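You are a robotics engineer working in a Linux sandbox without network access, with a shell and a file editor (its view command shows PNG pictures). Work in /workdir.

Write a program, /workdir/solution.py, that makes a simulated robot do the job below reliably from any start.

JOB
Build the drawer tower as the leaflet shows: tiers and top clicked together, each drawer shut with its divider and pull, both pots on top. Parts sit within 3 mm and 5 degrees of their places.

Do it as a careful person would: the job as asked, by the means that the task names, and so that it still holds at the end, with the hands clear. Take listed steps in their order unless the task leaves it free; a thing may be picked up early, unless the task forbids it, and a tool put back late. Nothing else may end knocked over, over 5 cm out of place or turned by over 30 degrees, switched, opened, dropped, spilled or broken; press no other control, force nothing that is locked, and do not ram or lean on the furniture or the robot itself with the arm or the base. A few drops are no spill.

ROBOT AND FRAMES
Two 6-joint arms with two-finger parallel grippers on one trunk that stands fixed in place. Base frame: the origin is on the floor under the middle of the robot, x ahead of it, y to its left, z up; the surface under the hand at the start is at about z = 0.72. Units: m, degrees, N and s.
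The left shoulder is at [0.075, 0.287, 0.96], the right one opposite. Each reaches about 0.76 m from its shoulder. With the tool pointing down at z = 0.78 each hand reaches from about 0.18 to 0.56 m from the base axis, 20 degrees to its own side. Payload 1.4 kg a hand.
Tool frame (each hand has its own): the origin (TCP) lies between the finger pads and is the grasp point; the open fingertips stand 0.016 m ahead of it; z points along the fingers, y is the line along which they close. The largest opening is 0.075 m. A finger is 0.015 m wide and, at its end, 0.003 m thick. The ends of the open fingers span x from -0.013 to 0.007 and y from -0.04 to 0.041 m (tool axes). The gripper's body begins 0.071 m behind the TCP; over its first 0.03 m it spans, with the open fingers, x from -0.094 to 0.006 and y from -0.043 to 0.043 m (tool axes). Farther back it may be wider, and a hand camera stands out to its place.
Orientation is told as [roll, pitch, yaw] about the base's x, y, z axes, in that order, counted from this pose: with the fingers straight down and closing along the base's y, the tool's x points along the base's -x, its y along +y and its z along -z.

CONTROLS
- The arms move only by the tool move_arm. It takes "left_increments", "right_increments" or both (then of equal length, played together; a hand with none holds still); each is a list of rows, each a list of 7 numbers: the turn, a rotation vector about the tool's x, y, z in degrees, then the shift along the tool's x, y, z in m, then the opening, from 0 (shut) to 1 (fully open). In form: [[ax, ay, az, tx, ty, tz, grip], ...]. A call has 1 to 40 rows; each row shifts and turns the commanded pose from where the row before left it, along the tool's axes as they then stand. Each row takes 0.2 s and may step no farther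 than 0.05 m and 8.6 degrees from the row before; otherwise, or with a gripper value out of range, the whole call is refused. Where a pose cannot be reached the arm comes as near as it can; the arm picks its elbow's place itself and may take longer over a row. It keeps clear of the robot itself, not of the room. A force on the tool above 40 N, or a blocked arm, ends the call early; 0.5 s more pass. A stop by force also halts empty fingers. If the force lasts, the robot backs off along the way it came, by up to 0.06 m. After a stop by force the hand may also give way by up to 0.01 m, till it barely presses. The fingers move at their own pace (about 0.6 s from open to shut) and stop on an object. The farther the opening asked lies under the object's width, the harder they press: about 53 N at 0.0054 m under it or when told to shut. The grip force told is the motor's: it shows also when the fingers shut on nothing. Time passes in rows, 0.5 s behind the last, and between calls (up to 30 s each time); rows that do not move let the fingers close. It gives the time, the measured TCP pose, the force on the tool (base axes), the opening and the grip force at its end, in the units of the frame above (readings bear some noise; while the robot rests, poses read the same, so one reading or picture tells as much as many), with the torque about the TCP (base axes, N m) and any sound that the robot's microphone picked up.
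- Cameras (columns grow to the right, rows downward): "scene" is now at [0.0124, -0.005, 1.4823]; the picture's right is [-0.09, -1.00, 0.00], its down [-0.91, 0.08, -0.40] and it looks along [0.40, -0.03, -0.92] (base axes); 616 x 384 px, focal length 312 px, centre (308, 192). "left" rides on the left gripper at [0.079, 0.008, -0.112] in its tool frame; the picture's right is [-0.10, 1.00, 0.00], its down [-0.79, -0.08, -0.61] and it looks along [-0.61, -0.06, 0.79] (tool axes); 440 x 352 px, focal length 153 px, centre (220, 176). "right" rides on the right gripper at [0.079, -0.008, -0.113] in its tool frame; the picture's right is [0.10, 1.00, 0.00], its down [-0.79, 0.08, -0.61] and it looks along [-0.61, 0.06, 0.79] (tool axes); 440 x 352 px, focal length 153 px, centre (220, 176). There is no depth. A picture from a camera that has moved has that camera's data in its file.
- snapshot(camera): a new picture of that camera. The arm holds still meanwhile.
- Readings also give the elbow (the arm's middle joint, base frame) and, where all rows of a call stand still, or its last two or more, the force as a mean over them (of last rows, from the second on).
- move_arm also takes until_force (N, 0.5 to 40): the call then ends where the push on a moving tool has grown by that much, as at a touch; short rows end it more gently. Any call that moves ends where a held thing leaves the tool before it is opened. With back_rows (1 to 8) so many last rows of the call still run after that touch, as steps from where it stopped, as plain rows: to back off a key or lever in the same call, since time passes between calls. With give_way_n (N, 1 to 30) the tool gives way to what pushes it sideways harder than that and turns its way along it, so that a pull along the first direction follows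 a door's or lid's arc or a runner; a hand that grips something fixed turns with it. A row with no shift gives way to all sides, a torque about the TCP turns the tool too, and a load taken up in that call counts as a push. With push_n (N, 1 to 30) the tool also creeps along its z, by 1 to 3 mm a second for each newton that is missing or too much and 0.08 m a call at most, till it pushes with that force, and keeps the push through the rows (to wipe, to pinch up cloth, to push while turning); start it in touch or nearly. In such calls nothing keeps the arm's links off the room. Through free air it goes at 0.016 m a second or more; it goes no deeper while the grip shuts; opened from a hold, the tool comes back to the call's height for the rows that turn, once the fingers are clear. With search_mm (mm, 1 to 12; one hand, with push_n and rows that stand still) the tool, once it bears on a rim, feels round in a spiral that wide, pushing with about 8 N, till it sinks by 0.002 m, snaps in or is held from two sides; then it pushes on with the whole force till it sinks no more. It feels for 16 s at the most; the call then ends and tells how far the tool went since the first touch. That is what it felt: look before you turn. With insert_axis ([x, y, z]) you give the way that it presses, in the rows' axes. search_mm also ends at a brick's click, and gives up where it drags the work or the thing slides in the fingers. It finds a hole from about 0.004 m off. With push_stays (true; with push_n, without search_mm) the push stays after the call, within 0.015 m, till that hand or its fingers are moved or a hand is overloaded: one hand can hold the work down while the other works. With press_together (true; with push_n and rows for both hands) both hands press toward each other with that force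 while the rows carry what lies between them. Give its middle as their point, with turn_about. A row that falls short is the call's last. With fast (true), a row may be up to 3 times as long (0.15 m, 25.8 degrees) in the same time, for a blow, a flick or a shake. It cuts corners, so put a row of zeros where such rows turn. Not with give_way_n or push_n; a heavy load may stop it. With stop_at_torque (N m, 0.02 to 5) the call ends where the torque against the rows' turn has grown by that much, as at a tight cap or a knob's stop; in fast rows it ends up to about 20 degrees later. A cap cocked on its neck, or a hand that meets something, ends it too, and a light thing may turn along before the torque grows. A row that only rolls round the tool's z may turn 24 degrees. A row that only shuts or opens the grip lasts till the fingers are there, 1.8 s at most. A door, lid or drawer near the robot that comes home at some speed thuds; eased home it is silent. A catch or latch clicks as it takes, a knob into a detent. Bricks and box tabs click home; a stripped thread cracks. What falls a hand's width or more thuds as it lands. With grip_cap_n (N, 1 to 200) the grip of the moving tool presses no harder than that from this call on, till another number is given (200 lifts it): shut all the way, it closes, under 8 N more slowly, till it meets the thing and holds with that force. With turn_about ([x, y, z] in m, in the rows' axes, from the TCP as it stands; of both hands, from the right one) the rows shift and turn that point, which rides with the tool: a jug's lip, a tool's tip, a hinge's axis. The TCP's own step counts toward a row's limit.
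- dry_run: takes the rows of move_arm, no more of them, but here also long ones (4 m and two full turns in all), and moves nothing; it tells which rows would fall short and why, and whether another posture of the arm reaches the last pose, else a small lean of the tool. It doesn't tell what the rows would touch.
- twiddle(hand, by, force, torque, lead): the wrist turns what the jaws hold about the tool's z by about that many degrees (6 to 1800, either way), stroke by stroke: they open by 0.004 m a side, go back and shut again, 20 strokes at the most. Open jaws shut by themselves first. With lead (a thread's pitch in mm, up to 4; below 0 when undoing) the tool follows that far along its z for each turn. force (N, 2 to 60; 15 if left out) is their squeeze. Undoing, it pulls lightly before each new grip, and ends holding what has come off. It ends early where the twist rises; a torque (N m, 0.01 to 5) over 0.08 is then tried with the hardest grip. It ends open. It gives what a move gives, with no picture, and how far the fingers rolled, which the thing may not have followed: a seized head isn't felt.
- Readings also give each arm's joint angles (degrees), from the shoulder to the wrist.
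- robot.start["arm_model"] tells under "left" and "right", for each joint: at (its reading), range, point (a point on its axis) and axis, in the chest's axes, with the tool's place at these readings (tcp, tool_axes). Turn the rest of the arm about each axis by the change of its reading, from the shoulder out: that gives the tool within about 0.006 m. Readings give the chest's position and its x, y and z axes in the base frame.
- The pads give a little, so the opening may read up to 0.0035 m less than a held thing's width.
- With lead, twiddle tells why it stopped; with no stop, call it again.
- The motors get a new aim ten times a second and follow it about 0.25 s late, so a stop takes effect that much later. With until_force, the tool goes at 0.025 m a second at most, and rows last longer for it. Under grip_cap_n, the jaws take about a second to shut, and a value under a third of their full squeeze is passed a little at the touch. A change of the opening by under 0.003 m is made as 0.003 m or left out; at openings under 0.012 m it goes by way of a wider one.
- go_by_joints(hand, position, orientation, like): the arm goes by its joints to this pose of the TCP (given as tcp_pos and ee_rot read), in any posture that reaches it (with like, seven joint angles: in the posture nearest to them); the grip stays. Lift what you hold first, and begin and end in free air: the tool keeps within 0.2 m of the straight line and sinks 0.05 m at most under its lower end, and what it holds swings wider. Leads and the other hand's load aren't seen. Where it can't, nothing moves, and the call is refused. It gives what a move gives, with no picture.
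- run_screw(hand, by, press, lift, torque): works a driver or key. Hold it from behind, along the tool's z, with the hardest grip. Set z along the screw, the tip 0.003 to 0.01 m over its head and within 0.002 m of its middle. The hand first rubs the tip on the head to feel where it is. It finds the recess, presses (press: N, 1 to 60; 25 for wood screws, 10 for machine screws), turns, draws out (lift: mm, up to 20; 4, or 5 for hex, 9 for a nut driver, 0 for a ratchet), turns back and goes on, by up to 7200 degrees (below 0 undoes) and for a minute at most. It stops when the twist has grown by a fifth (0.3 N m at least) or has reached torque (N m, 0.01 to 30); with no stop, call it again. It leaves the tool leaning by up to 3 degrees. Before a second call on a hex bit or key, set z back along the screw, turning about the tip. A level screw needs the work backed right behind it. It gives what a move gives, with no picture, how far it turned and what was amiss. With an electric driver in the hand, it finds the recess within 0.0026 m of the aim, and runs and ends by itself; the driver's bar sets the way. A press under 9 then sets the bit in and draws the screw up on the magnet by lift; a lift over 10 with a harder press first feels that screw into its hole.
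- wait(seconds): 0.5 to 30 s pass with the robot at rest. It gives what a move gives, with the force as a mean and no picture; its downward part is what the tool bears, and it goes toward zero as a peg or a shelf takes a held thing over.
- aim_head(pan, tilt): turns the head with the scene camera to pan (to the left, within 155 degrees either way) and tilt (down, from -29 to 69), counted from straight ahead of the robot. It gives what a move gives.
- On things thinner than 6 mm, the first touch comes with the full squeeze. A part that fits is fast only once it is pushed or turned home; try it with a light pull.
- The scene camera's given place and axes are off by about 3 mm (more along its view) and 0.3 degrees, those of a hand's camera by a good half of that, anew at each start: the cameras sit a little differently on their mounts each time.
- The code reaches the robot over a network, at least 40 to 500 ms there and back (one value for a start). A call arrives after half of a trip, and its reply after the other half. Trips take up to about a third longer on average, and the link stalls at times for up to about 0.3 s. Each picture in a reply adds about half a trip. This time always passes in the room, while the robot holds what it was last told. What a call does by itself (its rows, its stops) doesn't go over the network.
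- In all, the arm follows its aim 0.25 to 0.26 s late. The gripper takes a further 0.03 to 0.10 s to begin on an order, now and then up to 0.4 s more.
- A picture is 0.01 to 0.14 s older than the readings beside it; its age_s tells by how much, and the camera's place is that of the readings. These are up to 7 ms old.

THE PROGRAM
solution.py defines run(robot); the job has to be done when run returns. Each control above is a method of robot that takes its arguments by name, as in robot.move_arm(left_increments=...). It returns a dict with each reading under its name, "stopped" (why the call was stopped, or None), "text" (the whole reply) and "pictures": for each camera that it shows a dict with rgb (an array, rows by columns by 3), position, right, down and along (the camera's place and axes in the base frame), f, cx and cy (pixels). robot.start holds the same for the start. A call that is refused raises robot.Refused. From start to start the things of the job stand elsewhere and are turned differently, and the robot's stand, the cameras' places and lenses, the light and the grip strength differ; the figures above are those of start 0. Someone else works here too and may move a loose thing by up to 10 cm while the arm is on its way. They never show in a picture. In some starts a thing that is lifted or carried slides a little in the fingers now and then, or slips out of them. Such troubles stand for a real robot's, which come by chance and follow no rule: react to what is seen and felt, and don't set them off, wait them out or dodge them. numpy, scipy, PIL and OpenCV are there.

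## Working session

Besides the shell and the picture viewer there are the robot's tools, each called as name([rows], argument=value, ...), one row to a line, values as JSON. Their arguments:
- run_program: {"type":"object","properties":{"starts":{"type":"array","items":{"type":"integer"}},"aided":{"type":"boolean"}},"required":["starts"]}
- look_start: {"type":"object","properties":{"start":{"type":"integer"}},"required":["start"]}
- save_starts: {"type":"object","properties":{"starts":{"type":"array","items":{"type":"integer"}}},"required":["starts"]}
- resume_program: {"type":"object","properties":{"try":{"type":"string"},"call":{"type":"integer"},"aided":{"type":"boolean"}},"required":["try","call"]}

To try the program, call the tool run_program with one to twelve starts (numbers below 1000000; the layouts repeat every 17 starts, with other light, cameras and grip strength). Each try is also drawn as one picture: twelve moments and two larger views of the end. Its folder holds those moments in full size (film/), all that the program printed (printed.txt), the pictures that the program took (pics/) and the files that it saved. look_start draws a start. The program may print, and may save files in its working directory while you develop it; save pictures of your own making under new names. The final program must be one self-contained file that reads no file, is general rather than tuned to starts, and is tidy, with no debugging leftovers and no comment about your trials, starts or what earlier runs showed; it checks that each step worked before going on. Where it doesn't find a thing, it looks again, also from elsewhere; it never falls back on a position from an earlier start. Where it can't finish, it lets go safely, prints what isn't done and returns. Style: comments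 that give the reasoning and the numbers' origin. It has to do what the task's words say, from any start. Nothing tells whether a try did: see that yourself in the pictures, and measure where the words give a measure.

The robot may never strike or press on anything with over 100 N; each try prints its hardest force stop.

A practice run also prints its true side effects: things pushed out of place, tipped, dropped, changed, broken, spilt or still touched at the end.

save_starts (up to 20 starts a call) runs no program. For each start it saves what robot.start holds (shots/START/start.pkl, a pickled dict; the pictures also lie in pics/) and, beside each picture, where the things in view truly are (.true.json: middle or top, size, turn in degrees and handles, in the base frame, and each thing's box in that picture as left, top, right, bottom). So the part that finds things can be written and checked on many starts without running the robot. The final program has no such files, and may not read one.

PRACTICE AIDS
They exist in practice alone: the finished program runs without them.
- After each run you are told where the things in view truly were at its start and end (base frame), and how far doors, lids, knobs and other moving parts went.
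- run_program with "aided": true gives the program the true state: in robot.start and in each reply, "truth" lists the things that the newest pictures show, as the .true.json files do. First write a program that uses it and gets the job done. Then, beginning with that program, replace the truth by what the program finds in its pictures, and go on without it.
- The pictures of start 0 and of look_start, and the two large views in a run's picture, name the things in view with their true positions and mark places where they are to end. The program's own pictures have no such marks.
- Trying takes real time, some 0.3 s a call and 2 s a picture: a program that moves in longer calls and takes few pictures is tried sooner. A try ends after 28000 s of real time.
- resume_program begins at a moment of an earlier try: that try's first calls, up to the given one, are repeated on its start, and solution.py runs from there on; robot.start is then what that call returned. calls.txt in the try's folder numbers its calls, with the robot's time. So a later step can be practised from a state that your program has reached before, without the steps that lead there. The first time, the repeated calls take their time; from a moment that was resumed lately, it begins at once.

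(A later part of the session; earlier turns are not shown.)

View /workdir/v/a.png

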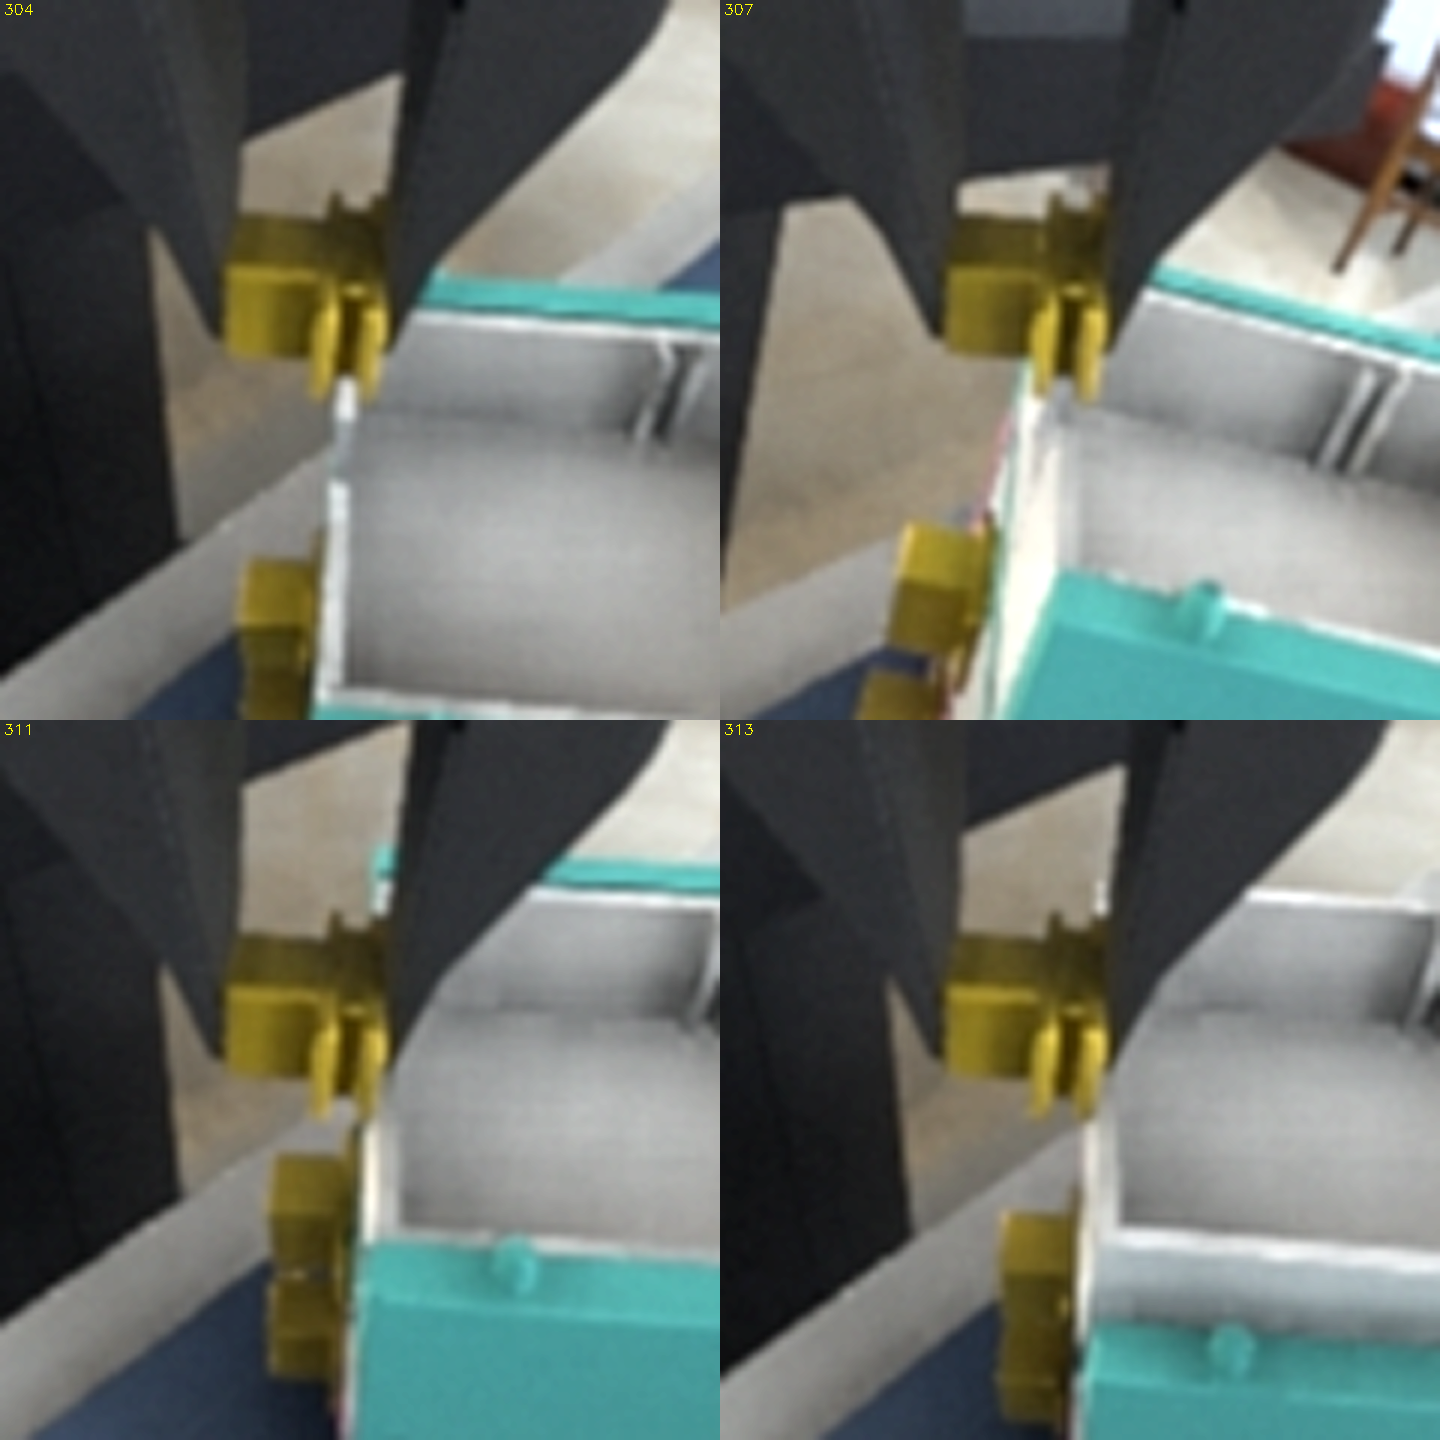

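```bash
cd /workdir && cat src/20_shapes.py | sed -n 1,260p
```

```text
# ---------------------------------------------------------------------------------------------
# Shapes, in mm. A part's origin is the middle of its underside, its front is -y. The sizes were
# measured on close-up pictures of the parts from several sides.
# ---------------------------------------------------------------------------------------------

def box(x0, x1, y0, y1, z0, z1):
    return np.array(list(itertools.product((x0, x1), (y0, y1), (z0, z1))), float)


def both_sides(*boxes):
    return list(boxes) + [(-b[1], -b[0]) + b[2:] for b in boxes]


def square_frame(x, y, inner, outer, z0, z1):
    return [(x - outer, x - inner, y - outer, y + outer, z0, z1), (x + inner, x + outer, y - outer, y + outer, z0, z1),
            (x - inner, x + inner, y - outer, y - inner, z0, z1), (x - inner, x + inner, y + inner, y + outer, z0, z1)]


def circle(radius, z, count, x=0.0, y=0.0):
    angles = np.arange(count) * 2 * np.pi / count
    return np.c_[x + radius * np.cos(angles), y + radius * np.sin(angles), np.full(count, z)]


class Solid:
    """A union of convex lumps, each given by its corners: hides what is behind it, and collides."""

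    def __init__(self, lumps):
        self.lumps = [np.asarray(lump, float) * MM for lump in lumps]
        faces = [np.unique(ConvexHull(lump).equations.round(7), axis=0) for lump in self.lumps]
        most = max(map(len, faces))
        self.planes = np.array([np.resize(f, (most, 4)) for f in faces])
        corners = np.vstack(self.lumps)
        self.low, self.high = corners.min(0), corners.max(0)
        self.middle = (self.low + self.high) / 2
        self.radius = np.linalg.norm(corners - self.middle, axis=1).max()

    def distance(self, points):
        """How far each point lies outside (never more than the true distance)."""
        return (self.planes[..., :3] @ points.T + self.planes[..., 3:]).max(1).min(0)

    def hit(self, origin, rays):
        """For unit rays: how far the first face is (inf for a miss), and its normal."""
        normals = self.planes[..., :3]
        height = normals @ origin + self.planes[..., 3]
        slope = normals @ rays.T
        with np.errstate(divide='ignore', invalid='ignore'):
            depth = -height[..., None] / slope
        entering = np.where(slope < 0, depth, -np.inf)
        near = entering.max(1)
        near[(near > np.where(slope >= 0, depth, np.inf).min(1)) | (near < 0)] = np.inf
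        lump, index = near.argmin(0), np.arange(len(rays))
        return near[lump, index], normals[lump, entering[lump, :, index].argmax(1)]

    def skin(self, spacing):
        """Points along the lumps' edges and across their faces."""
        points = []
        for lump in self.lumps:
            for face in ConvexHull(lump).simplices:
                for a, b in itertools.combinations(lump[face], 2):
                    points.append(np.linspace(a, b, int(np.linalg.norm(b - a) / spacing) + 2))
        points = np.vstack(points)
        return points[np.unique((points / spacing * 1.5).round(), axis=0, return_index=True)[1]]


class Shape(Solid):
    """A solid with points along its outer edges, each with the normals of the two faces that meet
    there and the radius to which the edge is rounded. Turned by its period, it is the same again."""

    def __init__(self, boxes, spacing, rounding=0.0, rims=(), lumps=(), posts=(), period=360):
        super().__init__([box(*b[:6]) for b in boxes] + list(lumps))
        edges = []
        limits = np.array([b[:6] for b in boxes], float).reshape(-1, 3, 2)
        for b, axis, i, j in itertools.product(range(len(boxes)), range(3), (0, 1), (0, 1)):
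            u, v = [k for k in range(3) if k != axis]
            first, second = np.eye(3)[u] * (2 * i - 1), np.eye(3)[v] * (2 * j - 1)
            low, high = limits[b, axis]
            count = max(1, int((high - low) / spacing))
            points = np.zeros((count, 3))
            points[:, axis] = low + (high - low) * (np.arange(count) + 0.5) / count
            points[:, u], points[:, v] = limits[b, u, i], limits[b, v, j]
            # An edge of one box is an edge of the whole only where no other box adjoins it.
            for offset in (first - second, second - first, first + second):
                probe = (points + 0.05 * offset)[:, None]
                points = points[~((probe > limits[..., 0]) & (probe < limits[..., 1])).all(2).any(1)]
            radius = boxes[b][6] if len(boxes[b]) > 6 else rounding
            edges += [np.r_[p, first, second, radius] for p in points]
        for x, y, z, radius, outward, up in rims:
            for d in circle(1, 0, int(2 * np.pi * radius / spacing)):
                edges.append(np.r_[d * radius + (x, y, z), d * outward, 0, 0, up, rounding])
        # A cylinder's outline is that of a square post with its four edges rounded all the way.
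        for radius, height in posts:
            for a, b, z in itertools.product((-1, 1), (-1, 1), np.arange(spacing, height - 1, spacing)):
                edges.append(np.r_[a * radius, b * radius, z, a, 0, 0, 0, b, 0, radius])
        edges = np.array(edges)
        self.points, self.rounding = edges[:, :3] * MM, edges[:, 9] * MM
        self.first, self.second = edges[:, 3:6], edges[:, 6:9]
        self.outline, self.period = self.skin(8 * MM), period * DEG


def nearest_alike(shape, T, other):
    """Of the poses that a shape's symmetry makes the same as T, the one nearest to the other."""
    return T @ upright(0, 0, 0, shape.period * np.round(yaw_of(inverse(T) @ other) / shape.period))


TABLE_TOP, BOARD_TOP = 0.72, 0.726  # the work board is 6 mm thick
TIER = Shape(both_sides((43, 52, -62, 62, 6.7, 44)) + [(-52, 52, -62, 62, 0, 6.7), (-43, 43, 57.5, 62, 6.7, 44)], 3, 0.3,
             lumps=[box(x - 2, x + 2, y - 2, y + 2, 44, 50) for x in (-47.5, 47.5) for y in (-45, 55)])
DRAWER = Shape(both_sides((39.4, 42.4, -59.4, 59.4, 4, 35), (11, 39.4, -59.4, -56.4, 4, 35),
                          (35.4, 39.4, 7, 10, 4, 32), (35.4, 39.4, 14, 17, 4, 32))
               + [(-42.4, 42.4, -59.4, 59.4, 0, 4), (-39.4, 39.4, 56.4, 59.4, 4, 35), (-11, 11, -59.4, -56.4, 4, 15.5)],
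               3, 0.3)
TRAY = Shape(both_sides((49, 52, -62, 62, 9, 21)) + square_frame(20, -28, 20.6, 22.8, 9, 15)
             + [(-52, 52, -62, 62, 0, 9), (-49, 49, -62, -59, 9, 21), (-49, 49, 59, 62, 9, 21)], 3, 0.3,
             rims=[(-20, 28, 15, 22.7, -1, 1), (-20, 28, 15, 24.9, 1, 1)])
PULL = Shape([(-8, 8, -12, 2, 0, 18.5, 1.5), (-15, 15, 2, 5, 0, 19.5), (-10.5, 10.5, 5, 9, 0, 19.5),
              (-15, 15, 9, 12, 0, 19.5)], 1.3, 0.7)
DIVIDER = Shape([(-39, 39, -1.5, 1.5, 0, 30)], 1.5, 0.3, period=180)
POT = Shape(square_frame(0, 0, 17, 20, 3, 34) + [(-20, 20, -20, 20, 0, 3)], 2, 0.3, period=90)
CUP = Shape([], 2, 0.3, rims=[(0, 0, 60, 22, 1, 1), (0, 0, 60, 19, -1, 1), (0, 0, 0, 22, 1, -1)], posts=[(22, 60)],
            lumps=[np.vstack([circle(22, 0, 16), circle(22, 60, 16)])], period=1)
HOLDER = Shape([(-30, 30, -7, -2, 0, 9), (-30, 30, 2, 7, 0, 9)], 3)


def finger_slice(z, back, thickness):
    return [(x, y, z) for x in (back, 7) for y in (0, thickness)]


# The gripper in its tool frame: a finger (its pad at y = 0) is a blade that widens and thickens
# toward its root. Behind the fingers come their slide, the motor, and the camera on its stalk.
FINGER_SLICES = [finger_slice(16, -8.5, 3), finger_slice(-12, -33, 8.5), finger_slice(-40, -60, 19),
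                 finger_slice(-50, -94, 23), finger_slice(-71, -94, 23)]
FINGERS = {side: Solid([np.array(a + b) * (1, side, 1) for a, b in zip(FINGER_SLICES, FINGER_SLICES[1:])])
           for side in (-1, 1)}
PALM = Solid([box(-94, 7, -43, 43, -101, -63), box(-80, -8, -36, 36, -215, -101)])
STALK = Solid([box(64, 100, -24, 24, -135, -98), box(-8, 70, -12, 12, -150, -115)])
# The plate that carries both arms, in the base frame.
PLATE = Solid([box(-70, 160, -415, 415, 782, 850)])
# Where the leaflet may be, counted from the middle of the board with x toward its far edge.
LEAFLET = Solid([[(x + lean, y, z) for x in (205, 400) for y in (-260, 260) for lean, z in ((0, 0), (70, 300))]])
```

```bash
cd /workdir && cat src/70_handling.py
```

```text
# ---------------------------------------------------------------------------------------------
# Handling: looking, taking and putting down.
# ---------------------------------------------------------------------------------------------

ASTRAY = 0.12  # how far beyond the board a lost part is sought: someone may move it by 10 cm


class Setback(Exception):
    """A step did not go as planned; it is taken up again from what is then seen."""


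class NoGrasp(Setback):
    """No hand can take a part, or there is no place for it; nothing has been done to it."""


def angles_for(arm, tool):
    angles, margin = arm.hand.solve([tool])
    if margin[0] < 0:
        raise Setback('out of reach')
    return angles[0]


class Handling:
    def __init__(self, robot):
        self.bench = Bench(robot)
        self.planner = Planner(self.bench)
        self.parked = set()

    def travel(self, arm, angles, opening=None, wary=False, alone=True):
        """As a rule, only one arm is over the board at a time."""
        if alone:
            self.park(self.bench.other(arm))
        self.parked.discard(arm)
        arm.bound_for = angles
        self.go(arm, angles, opening, wary)

    def go(self, arm, angles, opening=None, wary=False):
        """If wary, it looks out before it comes down. Where the robot stops short of its own trunk,
        nothing has been touched, and another way is tried."""
        for _ in range(3):
            arm.regain_step()
            path, barred = self.planner.route(arm, angles), len(arm.hand.barred)
            if path is None:
                raise Setback('there is no free way')
            arm.opening = arm.opening if opening is None else opening
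            if wary and len(path) > 1:
                arrived = arm.follow(path[:-1]) and self.look_out(arm) and arm.follow(path[-1:])
            else:
                arrived = arm.follow(path)
            self.check_grip(arm)
            if arrived:
                return
            if len(arm.hand.barred) == barred:
                break
        raise Setback('the arm was stopped on its way')

    def look_out(self, arm):
        """Makes sure that no part tall enough to be hit has left its place."""
        tall = [thing for thing in self.bench.loose() if thing.shape not in (PULL, DIVIDER)]
        for thing in self.bench.moved_things(self.bench.close_view(arm), tall):
            thing.forget()
            raise Setback(f'the {thing.name} has been moved')
        return True

    def travel_to(self, arm, tool, opening=None, wary=False):
        self.travel(arm, angles_for(arm, tool), opening, wary)

    def park(self, arm):
        """Beside the board and high up, where the arm hides nothing from the head's camera."""
        if arm not in self.parked:
            place = pose((0.25, np.copysign(0.42, arm.chain.points[0, 1]), 1.0), FINGERS_DOWN)
            self.go(arm, arm.hand.solve([place])[0][0])
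            self.parked.add(arm)

    def park_both(self):
        for arm in sorted(self.bench.arms, key=lambda arm: -arm.hand.pose[2, 3]):
            self.park(arm)

    def slide(self, arm, *tools, **options):
        path = arm.line(*tools)
        arrived = path is not None and arm.follow(path, **options)
        self.check_grip(arm)
        if not arrived:
            raise Setback('a straight move fell short')

    def settle(self, arm, tool, within, tries=3):
        """Each move ends about 0.6 mm off by chance, and more after a long one, so correct and read again."""
        for _ in range(tries):
            miss = motion_to(tool, arm.hand.pose)
            if np.linalg.norm(miss[:3]) + 0.03 * np.linalg.norm(miss[3:]) < within:
                break
            self.slide(arm, tool)

    def press(self, arm, angles, force):
        """Presses straight down at the fingertips, which touch at these angles."""
        tip = carry(arm.hand.poses(angles), TIP * Z)
        if not arm.follow([angles], pace=0.008, free=False, extra=[arm.give(angles, force, tip)]):
            raise Setback('the press was stopped')
        arm.in_step &= force < 24  # from about 28 N on, the robot shifts its commanded pose without a word

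    def look(self, arm, wanted=()):
        return self.bench.observe(self.bench.close_view(arm), wanted)

    def views_of(self, target, count, distance=0.2, face=None):
        """Takes a hand's camera to unlike places from which it sees a point; yields the arm each time."""
        options = [(cost, arm, angles) for arm in self.bench.arms if not arm.held
                   for cost, angles in self.planner.viewpoints(arm, target, distance, face)]
        return self.visit(options, count)

    def views_round(self, thing, count):
        face = thing.pose[:3, 1] if thing.shape is DIVIDER else None
        return self.views_of(carry(thing.pose, thing.shape.middle), count, face=face)

    def visit(self, options, count):
        visited = []
        while options and len(visited) < count:
            costs = [cost + 0.5 * (arm in self.parked)
                     - 1.5 * min((np.linalg.norm(angles - other) for other in visited), default=0)
                     for cost, arm, angles in options]
            _, arm, angles = options.pop(int(np.argmin(costs)))
            visited.append(angles)
            self.travel(arm, angles)
            yield arm

    def take_stock(self):
        bench = self.bench
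        self.park_both()
        if bench.board is None:
            view = bench.overview()
            bench.find_board(view)
            bench.survey(view, bench.things)
        for arm in bench.arms:
            self.calibrate(arm)
        self.find_missing()
        bench.fixed += [(HOLDER, divider.pose, 'wood') for divider in bench.dividers if divider.found]

    def calibrate(self, arm):
        """Pictures of the big parts from unlike postures tell how the arm's readings are off."""
        marks = self.bench.marks()
        marks.sort(key=lambda thing: np.linalg.norm(thing.pose[:2, 3] - (0.4, arm.chain.points[0, 1] / 2)))
        options = [(cost, arm, angles) for mark in marks[:4]
                   for cost, angles in self.planner.viewpoints(arm, mark.pose[:3, 3], 0.26)]
        good = 0
        for _ in self.visit(options, 6):
            good += bool(self.look(arm))
            if good == 3:
                break

    def find_missing(self):
        """Looks for the parts whose place is not known: with the head's camera, then with the hands'."""
        bench = self.bench

        def missing():
            return [thing for thing in bench.things if not thing.found]

        if missing():
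            self.park_both()
            view = bench.overview()
            # From afar, a fallen part may seem to stand.
            bench.survey(view, [thing for thing in missing() if thing.losses < 2], ASTRAY)
            self.find_fallen(view, missing())
        for x, y in itertools.product((-0.11, 0.09), (-0.3, -0.1, 0.1, 0.3)):
            for arm in self.views_of(carry(bench.board, np.array([x, y, 0])), 1, 0.28) if missing() else ():
                view = bench.close_view(arm)
                bench.observe(view)
                bench.survey(view, missing(), ASTRAY)
                self.find_fallen(view, missing())
        for thing in missing():
            thing.forget()

    def find_fallen(self, view, things):
        """Looks from three sides at the blobs of their colours that a view shows."""
        bench, eye = self.bench, view.frame.pose
        leads = {thing: [bench.perch(view, spot) for spot in bench.seeds(view, thing, ASTRAY)[:2]]
                 for thing in things if thing.losses > 1}
        for thing, spots in leads.items():
            while spots and not thing.found:
                spot, sightings = spots.pop(0), [(view, eye)]
                for face in (X, Y, Z):
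                    for arm in self.views_of(spot, 1, 0.19 + 1.5 * thing.shape.radius, face):
                        close_view = bench.close_view(arm)
                        bench.observe(close_view)
                        sightings.append((close_view, arm.camera.pose))
                if len(sightings) > 2:
                    bench.locate(thing, sightings, spot)

    def check_stock(self):
        for thing in self.bench.moved_things(self.bench.overview(), self.bench.loose()):
            thing.forget()
        self.find_missing()

    def examine(self, arm, thing):
        """Finds a loose part anew in a picture from close by."""
        view = self.bench.close_view(arm)
        seen = self.recognise(view, thing)
        if seen and thing.shape in (POT, CUP) and thing.losses > 1 and self.bench.turn_over_if_closed(view, thing):
            raise Setback(f'the {thing.name} lies the other way round')
        return seen

    def recognise(self, view, thing):
        bench = self.bench
        if thing.fallen:
            return thing in bench.observe(view, [thing])
        if thing.examined and thing in bench.observe(view, [thing]):
            return True
        if not thing.examined:
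            bench.observe(view, besides=[thing])
        score, T = bench.match(view, thing, thing.pose[:3, 3], 0.012)
        in_place = score > 0.7 * FAIR_SCORE and bench.adopt(view, thing, T, 0.3)
        thing.examined = in_place or bool(bench.survey(view, [thing], ASTRAY))
        return thing.examined

    def inspect(self, thing):
        if not any(self.examine(arm, thing) for arm in self.views_round(thing, 2)):
            thing.forget()
            raise Setback(f'the {thing.name} is not in its place')

    def take(self, thing, choose):
        """Picks a loose part up, by the move that choose() gives (if any) once the part has been seen closely."""
        if isinstance(thing.carrier, Hand):
            return choose()
        # A pull is too small for the head's camera to tell its turn; the hand that takes a divider sees it edge on.
        if thing.shape in (PULL, DIVIDER) and not thing.examined and not thing.fallen:
            self.inspect(thing)
        for _ in range(4):
            move = choose()
            if move is None:
                return None
            arm, approach, believed = move.arm, skewed(move.grasp, move.skew), thing.pose
            self.travel_to(arm, short_of(thing, thing.pose @ approach.pose, 0.02), approach.opening, wary=True)
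            if not self.examine(arm, thing):
                self.inspect(thing)
                continue
            thing.turn_nearest_to(believed)
            if alongside(thing.pose, believed, 8, 8):
                try:
                    tool = self.grasp(arm, thing, move.grasp, move.skew)
                except Setback:
                    thing.forget(upset=True)
                    raise
                self.slide(arm, lifted(tool, 0.03))
                return move
        raise Setback(f'the {thing.name} was elsewhere each time')

    def grasp(self, arm, thing, grasp, skew):
        """Gets hold of the part. Returns the tool's pose at which it did."""
        approach = skewed(grasp, skew)
        tool = thing.pose @ approach.pose
        self.slide(arm, short_of(thing, tool, 0.005), tool)
        self.settle(arm, tool, 1.5 * MM)
        if grasp.feel:
            self.slide(arm, tool @ pose(grasp.feel * Z), pace=0.003, free=False)
        error = motion_to(inverse(arm.hand.pose) @ thing.pose @ approach.pose, np.eye(4))
        if skew.any():  # a hard grip would jam the part against the board or in its holder
            arm.grip(0.0, grip_cap_n=6)
            arm.follow(arm.line(lifted(tool, 0.015)) or [], pace=0.005, free=False)
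        # The pads give, so the opening may read up to 3.5 mm less than the part's width.
        if not -4.5 * MM < arm.grip(0.0, grip_cap_n=200) - grasp.width < 2 * MM or arm.reading('gripper_width') < 1 * MM:
            arm.grip(approach.opening)
            raise Setback(f'the fingers missed the {thing.name}')
        # The pads square the part up and centre it; within their plane it stays as it stood.
        across = np.abs(grasp.pose[:3, 1])
        thing.put(arm.hand.pose @ moved(np.eye(4), error * (1, 0, 1, 0, 1, 0)) @ inverse(grasp.pose),
                  spread(0.6, 0.6) + spread(4, 4) * np.r_[1 - across, across] * np.linalg.norm(skew), arm.hand,
                  remembered=np.r_[1 - across, across])
        arm.held, arm.grasp = thing, grasp
        return tool

    def hand_over(self, giver, move):
        thing, (taker, grasp, T, skew) = giver.held, move
        self.travel_to(giver, T @ inverse(thing.local))
        self.watch(giver)
        self.travel(taker, angles_for(taker, short_of(thing, thing.pose @ grasp.pose, 0.03)), grasp.opening, alone=False)
        self.look(taker, [thing])
        self.grasp(taker, thing, grasp, skew)
        self.release(giver)
        self.withdraw(giver, giver.hand.pose @ pose(-0.05 * Z))
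        self.park(giver)
        self.watch(taker)

    def release(self, arm):
        arm.grip(arm.grasp.opening)
        arm.held = None

    def watch(self, arm, others=()):
        """Looks at the held part, and at other things. Returns those that the picture bears out."""
        seen = self.look(arm, [arm.held, *others])
        self.check_grip(arm)
        return seen

    def show(self, arm):
        """A hand sees the divider that it holds edge on, so the head's camera has to tell whether it has slid.
        That is coarser than what was known before, and is only taken up if it differs."""
        thing, bench = arm.held, self.bench
        self.travel_to(arm, self.planner.showing(arm))
        before, believed = bench.belief.snapshot(), thing.local
        thing.loosen(sliding(thing))
        if thing not in bench.observe(bench.overview(), [thing]) or alongside(thing.local, believed, 4, 2):
            bench.belief.restore(before)

    def check_grip(self, arm):
        thing = arm.held
        if thing and arm.reading('gripper_width') < arm.grasp.width / 3:
            arm.held = None
            thing.forget(upset=True)
            raise Setback(f'the {thing.name} has slipped out')

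    def withdraw(self, arm, tool):
        """Straight toward a pose, as far as the arm reaches."""
        way = motion_to(tool, arm.hand.pose)
        lines = (arm.line(moved(arm.hand.pose, share * way)) for share in (1, 0.7, 0.45, 0.2))
        arm.follow(next((line for line in lines if line), []), pace=0.02)

    def back_off(self, arm):
        """Up out of whatever the hand has got into."""
        if arm.hand.pose[2, 3] < 0.96:
            self.withdraw(arm, lifted(arm.hand.pose, 0.06))
        arm.regain_step()

    def put_down(self, arm, goal):
        thing = arm.held
        self.travel_to(arm, lifted(goal, 0.025) @ inverse(thing.local), wary=True)
        self.watch(arm)
        tool = goal @ inverse(thing.local)
        self.slide(arm, lifted(tool, 0.006))
        self.slide(arm, lifted(tool, -0.002), free=False)
        self.watch(arm)
        T = thing.pose
        if (thing.shape.outline @ (T - goal)[2, :3] + (T - goal)[2, 3]).max() > 9 * MM:  # half the height of a pull
            raise Setback(f'something has been put where the {thing.name} was to go')
        self.release(arm)
        thing.put(upright(*T[:2, 3], BOARD_TOP, yaw_of(T)), standing(1.5, 1.5), remembered=(1, 1, 0, 0, 0, 1))
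        tipped = tilt_of(goal) > DEG  # then it rests on a finger, which is drawn out from under it
        self.withdraw(arm, arm.hand.pose @ pose(-0.05 * Z) if tipped else above(thing, arm.hand.pose, 0.02))
        if tipped:
            thing.forget(upset=True)
            self.find_missing()
        elif not self.examine(arm, thing):
            self.inspect(thing)
        if thing.fallen or not thing.found:
            raise Setback(f'the {thing.name} does not stand yet')
```

```bash
cd /workdir && cat mk.sh sm.sh wedge.py; cat dev.py | head -220
```

```text
#!/bin/bash
# mk.sh [RUN:start ck [fails]] : dev solution.py, from the start or from a checkpoint (prints try and call)
cd /workdir; python3 build.py
if [ -n "$1" ]; then r=${1%%:*}; s=${1#*:}; d=runs/$(printf %03d $r)_start$s; ck="'/workdir/$d/ck_$2.pkl'"; grep "checkpoint $2 " $d/log.txt; else ck=None; fi
cat > solution.py <<F
import sys; sys.path.insert(0,'/workdir')
from dev import *
import drop2; drop2.P=dict.fromkeys(drop2.P,0)
FAILS[0]=${3:-4}
def run(robot): main(robot,whole,$ck)
F
#!/bin/bash
# sm.sh RUN[:start] : the unusual lines of each log
r=${1%%:*}; s=${1#*:}; [ "$s" = "$1" ] && s='*'
for d in runs/$(printf %03d $r)_start$s; do echo "## $d $(grep -c ^DONE $d/log.txt)"; grep -E 'DROP|LOCATE|HANDED|RESCUED|SETBACK|UNDONE|FAILED|MOVED|!!|Error|skew|Refused' $d/log.txt | grep -Ev 'None heard: (snap|thud)|has slipped' | sed -E "s/_tier//g; s/  */ /g; s/'//g; s/\[advance, /[/; s/^UNDONE.*/UNDONE/" | awk '{k=$1 $2 $3; if ($1=="SETBACK") k=$3 $4 $5 $6 $7; if (k==p) n++; else n=0; p=k; if (n<'${3:-2}') print; else if (n=='${3:-2}') print " ..."}' | cut -c1-${2:-130} | head -${4:-16}; done
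"""dev: the whole job with a wrong belief of how some dividers lie in the fingers"""
from dev import *
import drop2; drop2.P=dict.fromkeys(drop2.P,0)
DONE=set(); RNG=np.random.default_rng(1); TRUE={}; SHARE=[.5]
def _w(r,j,t,goals,waiting=()):
    if goals and t.shape is DIVIDER and id(t) not in DONE:
        DONE.add(id(t)); g=r.arm.grasp.pose; a=RNG.choice([-1,1])*RNG.uniform(3,9); x=RNG.uniform(-4,4); z=RNG.uniform(0,5); TRUE[id(t)]=t.local
        if RNG.random()<SHARE[0]: t.put(t.pose@turned_about(g[:3,3]+.01*g[:3,2],np.array([0,a*DEG,0]))@pose((x*MM,0,z*MM)),np.zeros(6),t.carrier,remembered=1); print('DROP-like: belief off by %.1f deg %.1f %.1f mm'%(a,x,z))
hook(Job,'fetch',_w)
hook(Job,'lift_out',lambda r,*a:r or print('!! WEDGED'))
def err(t): return (motion_to(inverse(TRUE[id(t)])@t.local,np.eye(4))/SC).round(1)
def _o(r,b,v,wanted=(),besides=()):
    if v.frame is b.head and len(wanted)==1 and id(wanted[0]) in TRUE: print(' SHOWN n=%d'%b.robot.n,wanted[0] in r,'err',err(wanted[0]))
hook(Bench,'observe',_o)
hook(Job,'show',lambda r,j,arm:print(' SHOW kept err',err(arm.held)))
def wedging(j):
    global RNG
    RNG=np.random.default_rng(int(abs(j.bench.robot.start['right_tcp_pos'][0]*1e4+j.bench.head.pose[0,3]*1e5))); whole(j)
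"""dev harness: logging robot, checkpoints, overlays"""
import os,sys,glob,traceback
from dv import *
import core
class Log:
    def __init__(s,robot,n=0): s.r=robot; s.n=n; s.start=robot.start; s.Refused=robot.Refused; s.truth=robot.start.get('truth'); s.calls=[]; s.clock=0; s.loud=False; s.npic=0; s.meta=[]
    def __getattr__(s,name):
        def call(**kw):
            r=getattr(s.r,name)(**kw); s.n+=1
            if name=='snapshot': s.truth=r.get('truth'); s.npic+=1
            if 'clock' in r: s.clock=r['clock']
            s.last=r; s.calls.append((s.n,name,kw,{k:v for k,v in r.items() if k!='pictures'}))
            extra=[l for l in r.get('text','').split('\n') if l and not l.startswith(('left_','right_','clock','chest','head','left joints','right joints'))] if name not in('snapshot','dry_run') else []
            if extra or r.get('stopped'): print('!! [%d t=%.0f %s]'%(s.n,s.clock,name),r.get('stopped'),'|'.join(extra)[:400])
            return r
        return call
NAMES={id(v):k for k,v in vars(core).items() if isinstance(v,(Solid,Joint))}
def save(job,name):
    class P(pickle.Pickler):
        def persistent_id(s,o): return 'robot' if isinstance(o,Log) else 'Setback' if o is job.mishaps else NAMES.get(id(o))
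    n=job.bench.robot.n; P(open('ck_%s.pkl'%name,'wb')).dump((n,job)); print('== checkpoint',name,'call',n,'t=%.0f'%job.bench.robot.clock,'real %.0f'%(time.time()-T0))
def load(path,robot=None):
    log=Log(robot) if robot else None
    class U(pickle.Unpickler):
        def persistent_load(s,k): return log if k=='robot' else getattr(core,k)
    n,job=U(open(path,'rb')).load()
    if log: log.n=n
    job.planner=Planner(job.bench); job.bench.fixed=[(PLATE,np.eye(4),None)]+job.bench.fixed[1:]
    for a in job.bench.arms: a.hand.__dict__.setdefault('barred',[]); a.__dict__.setdefault('snaps',0); a.__dict__.setdefault('shunned',[]); a.__dict__.setdefault('bound_for',a.hand.angles)
    for t in job.bench.things: t.__dict__.setdefault('tries',0); t.__dict__.setdefault('lead',0); t.__dict__.setdefault('losses',0)
    job.mishaps=(Setback,robot.Refused) if robot else (Setback,)
    return job
VERB=[True]; FAILS=[4]; T0=time.time()
def nm(x): return x.name.replace(' ','_')
_observe=Bench.observe
def observe(s,view,wanted=(),besides=()):
    t=time.time(); loc={w:w.local for w in wanted}; sets=_observe(s,view,wanted,besides); r=s.robot
    jump=[(nm(w),(motion_to(w.local,loc[w])/SC).round(1)) for w in wanted if np.abs(motion_to(w.local,loc[w])/SC).max()>2.5]
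    if VERB[0]:
        print('  look %d %.1fs'%(r.n,time.time()-t),' '.join('%s:%d/%.2f/%.2f'%(nm(x),e.border.sum(),e.support(),e.hits().mean()) for x,e in sets.items()),*['LOST:'+nm(w) for w in wanted if w not in sets],*['JUMP %s %s'%j for j in jump])
    os.makedirs('ov',exist_ok=True); cv2.imwrite('ov/%04d.jpg'%r.n,overlay(view,list(sets.values())+edges_of(s,view,[w for w in wanted if w not in sets]),2,crop=False,flip=view.frame is not s.head),[1,90])
    os.makedirs('raw',exist_ok=True); cv2.imwrite('raw/%04d.png'%r.n,view.rgb[:,:,::-1].astype(np.uint8))
    r.meta.append(dict(n=r.n,f=view.f,centre=view.centre,cam=view.frame.pose,light=s.light[view.frame],truth=r.truth,seen=[s.things.index(t) for t in sets],
        things=[(t.pose,t.found,isinstance(t.carrier,Hand)) for t in s.things],hands=[(a.hand.pose,a.reading('gripper_width')) for a in s.arms]))
    return sets
Bench.observe=observe
def rep(arm,tool,tag=''):
    print('  ',tag,'n=%d'%arm.robot.n,'off',(motion_to(arm.hand.pose,tool)/SC).round(1),'F',arm.reading('wrist_force'),'w',arm.reading('gripper_width'))
def truerel(j,thing,carrier,seat):
    tr=j.bench.robot.truth
    if not tr: return ''
    def T(th):
        m=carry(th.pose,th.shape.middle); c=[t for t in tr if KIND.get(t['name']) is th.shape and np.linalg.norm(m-t['centre'])<.025]
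        if not c: return None,0
        t=min(c,key=lambda t:np.linalg.norm(m-t['centre'])); return upright(*(np.array(t['centre'])-Z*th.shape.middle[2]),t['yaw']*DEG),t['tilt']
    (A,ta),(B,tb)=T(carrier),T(thing)
    if A is None or B is None: return 'true ?'
    m=motion_to(inverse(A@seat)@B,np.eye(4))/SC; p=thing.shape.period/DEG
    return 'true %s tilt %d'%(np.r_[m[:3],(m[5]+p/2)%p-p/2].round(1),tb)
def hook(cls,name,after=None,before=None):
    f=getattr(cls,name)
    def g(*a,**k):
        pre=before(*a,**k) if before else None
        r=f(*a,**k)
        if after: after(r,*a,**k)
        return r
    setattr(cls,name,g)
hook(Job,'insert',lambda r,j,arm,c,joint,side,sweep:print(' insert',nm(arm.held),side*sweep,'OK' if r else 'FAILED',(j.offset(arm.held,c,joint.seat)/SC).round(1),truerel(j,arm.held,c,joint.seat)))
hook(Job,'build_in',lambda r,j,t,c,joint:print(' built',nm(t),(j.offset(t,c,joint.seat)/SC).round(1),truerel(j,t,c,joint.seat)),lambda j,t,c,joint:print('STEP',nm(t),t.pose[:2,3],'n=%d'%j.bench.robot.n))
hook(Job,'grasp',lambda r,j,arm,t,g,skew:print(' grasp',nm(t),arm.side,'skew %s'%(skew/DEG)*bool(skew.any()),(g.pose[:3,3]/MM).round(),'x',g.pose[:3,0].round(1),'w %.1f'%(arm.reading('gripper_width')/MM),'n=%d'%j.bench.robot.n))
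hook(Job,'put_down',None,lambda j,arm,goal:print(' put_down',nm(arm.held),goal[:2,3]))
hook(Bench,'survey',lambda r,b,v,things,*a:print(' survey n=%d'%b.robot.n,len(things),'wanted; not met:',[nm(t) for t in things if t not in r]))
hook(Bench,'moved_things',lambda r,b,v,th:r and print(' MOVED n=%d'%b.robot.n,'head' if v.frame is b.head else 'hand',[(nm(t),min([np.linalg.norm(carry(t.pose,t.shape.middle)-x['centre']).round(3) for x in b.robot.truth or [] if KIND.get(x['name']) is t.shape],default=None)) for t in r]))
def main(robot,f,ck=None):
    job=load(ck,robot) if ck else None
    log=job.bench.robot if ck else Log(robot)
    pickle.dump(robot.start,open('start.pkl','wb')); out=sys.stdout; sys.stdout=open('log.txt','w',buffering=1)
    try: f(job or Job(log))
    except Exception: traceback.print_exc(file=sys.stdout); traceback.print_exc(file=out,limit=-1)
    sys.stdout=out
    pickle.dump(log.calls,open('calls.pkl','wb')); pickle.dump(log.meta,open('meta.pkl','wb'))
hook(Job,'shut',lambda r,j,p:print(' shut ok',drawers(j)),lambda j,p:print(' shut',p.pose[2,3].round(3)))
hook(Job,'click',lambda r,j,t:print(' clicked',nm(t)))
def drawers(j): return [('%.1f'%(j.offset(d,d.carrier,DRAWER_JOINT.seat)[1]/MM),truerel(j,d,d.carrier,DRAWER_JOINT.seat)) for d in sorted(j.bench.drawers,key=lambda d:d.pose[2,3]) if d.built]
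def _route(r,p,arm,goal):
    if r is None: p.bench.last_goal=(arm.side,goal)
hook(Planner,'route',_route)
def guarded(name):
    f=getattr(Job,name)
    def g(j):
        n=sum(t.built for t in j.bench.things); fresh=j.site is None
        try: r=f(j)
        except j.mishaps as e:
            print('SETBACK n=%d'%j.bench.robot.n,e,[f.name for f in traceback.extract_tb(e.__traceback__) if f.name!='g']); j.bad=True; save(j,'b%d'%j.bench.robot.n); raise
        j.bad=False
        if fresh and name=='advance': save(j,'stock')
        if sum(t.built for t in j.bench.things)>n: save(j,'s%d'%n)
        return r
    setattr(Job,name,g)
guarded('advance'); guarded('recover')
def whole(j):
    core.PATIENCE=FAILS[0]
    if getattr(j,'bad',False):
        try: j.recover()
        except j.mishaps: pass
    j.work(); j.leave(); print('UNDONE %s'%j.left_undone() if j.left_undone() else 'DONE')
```

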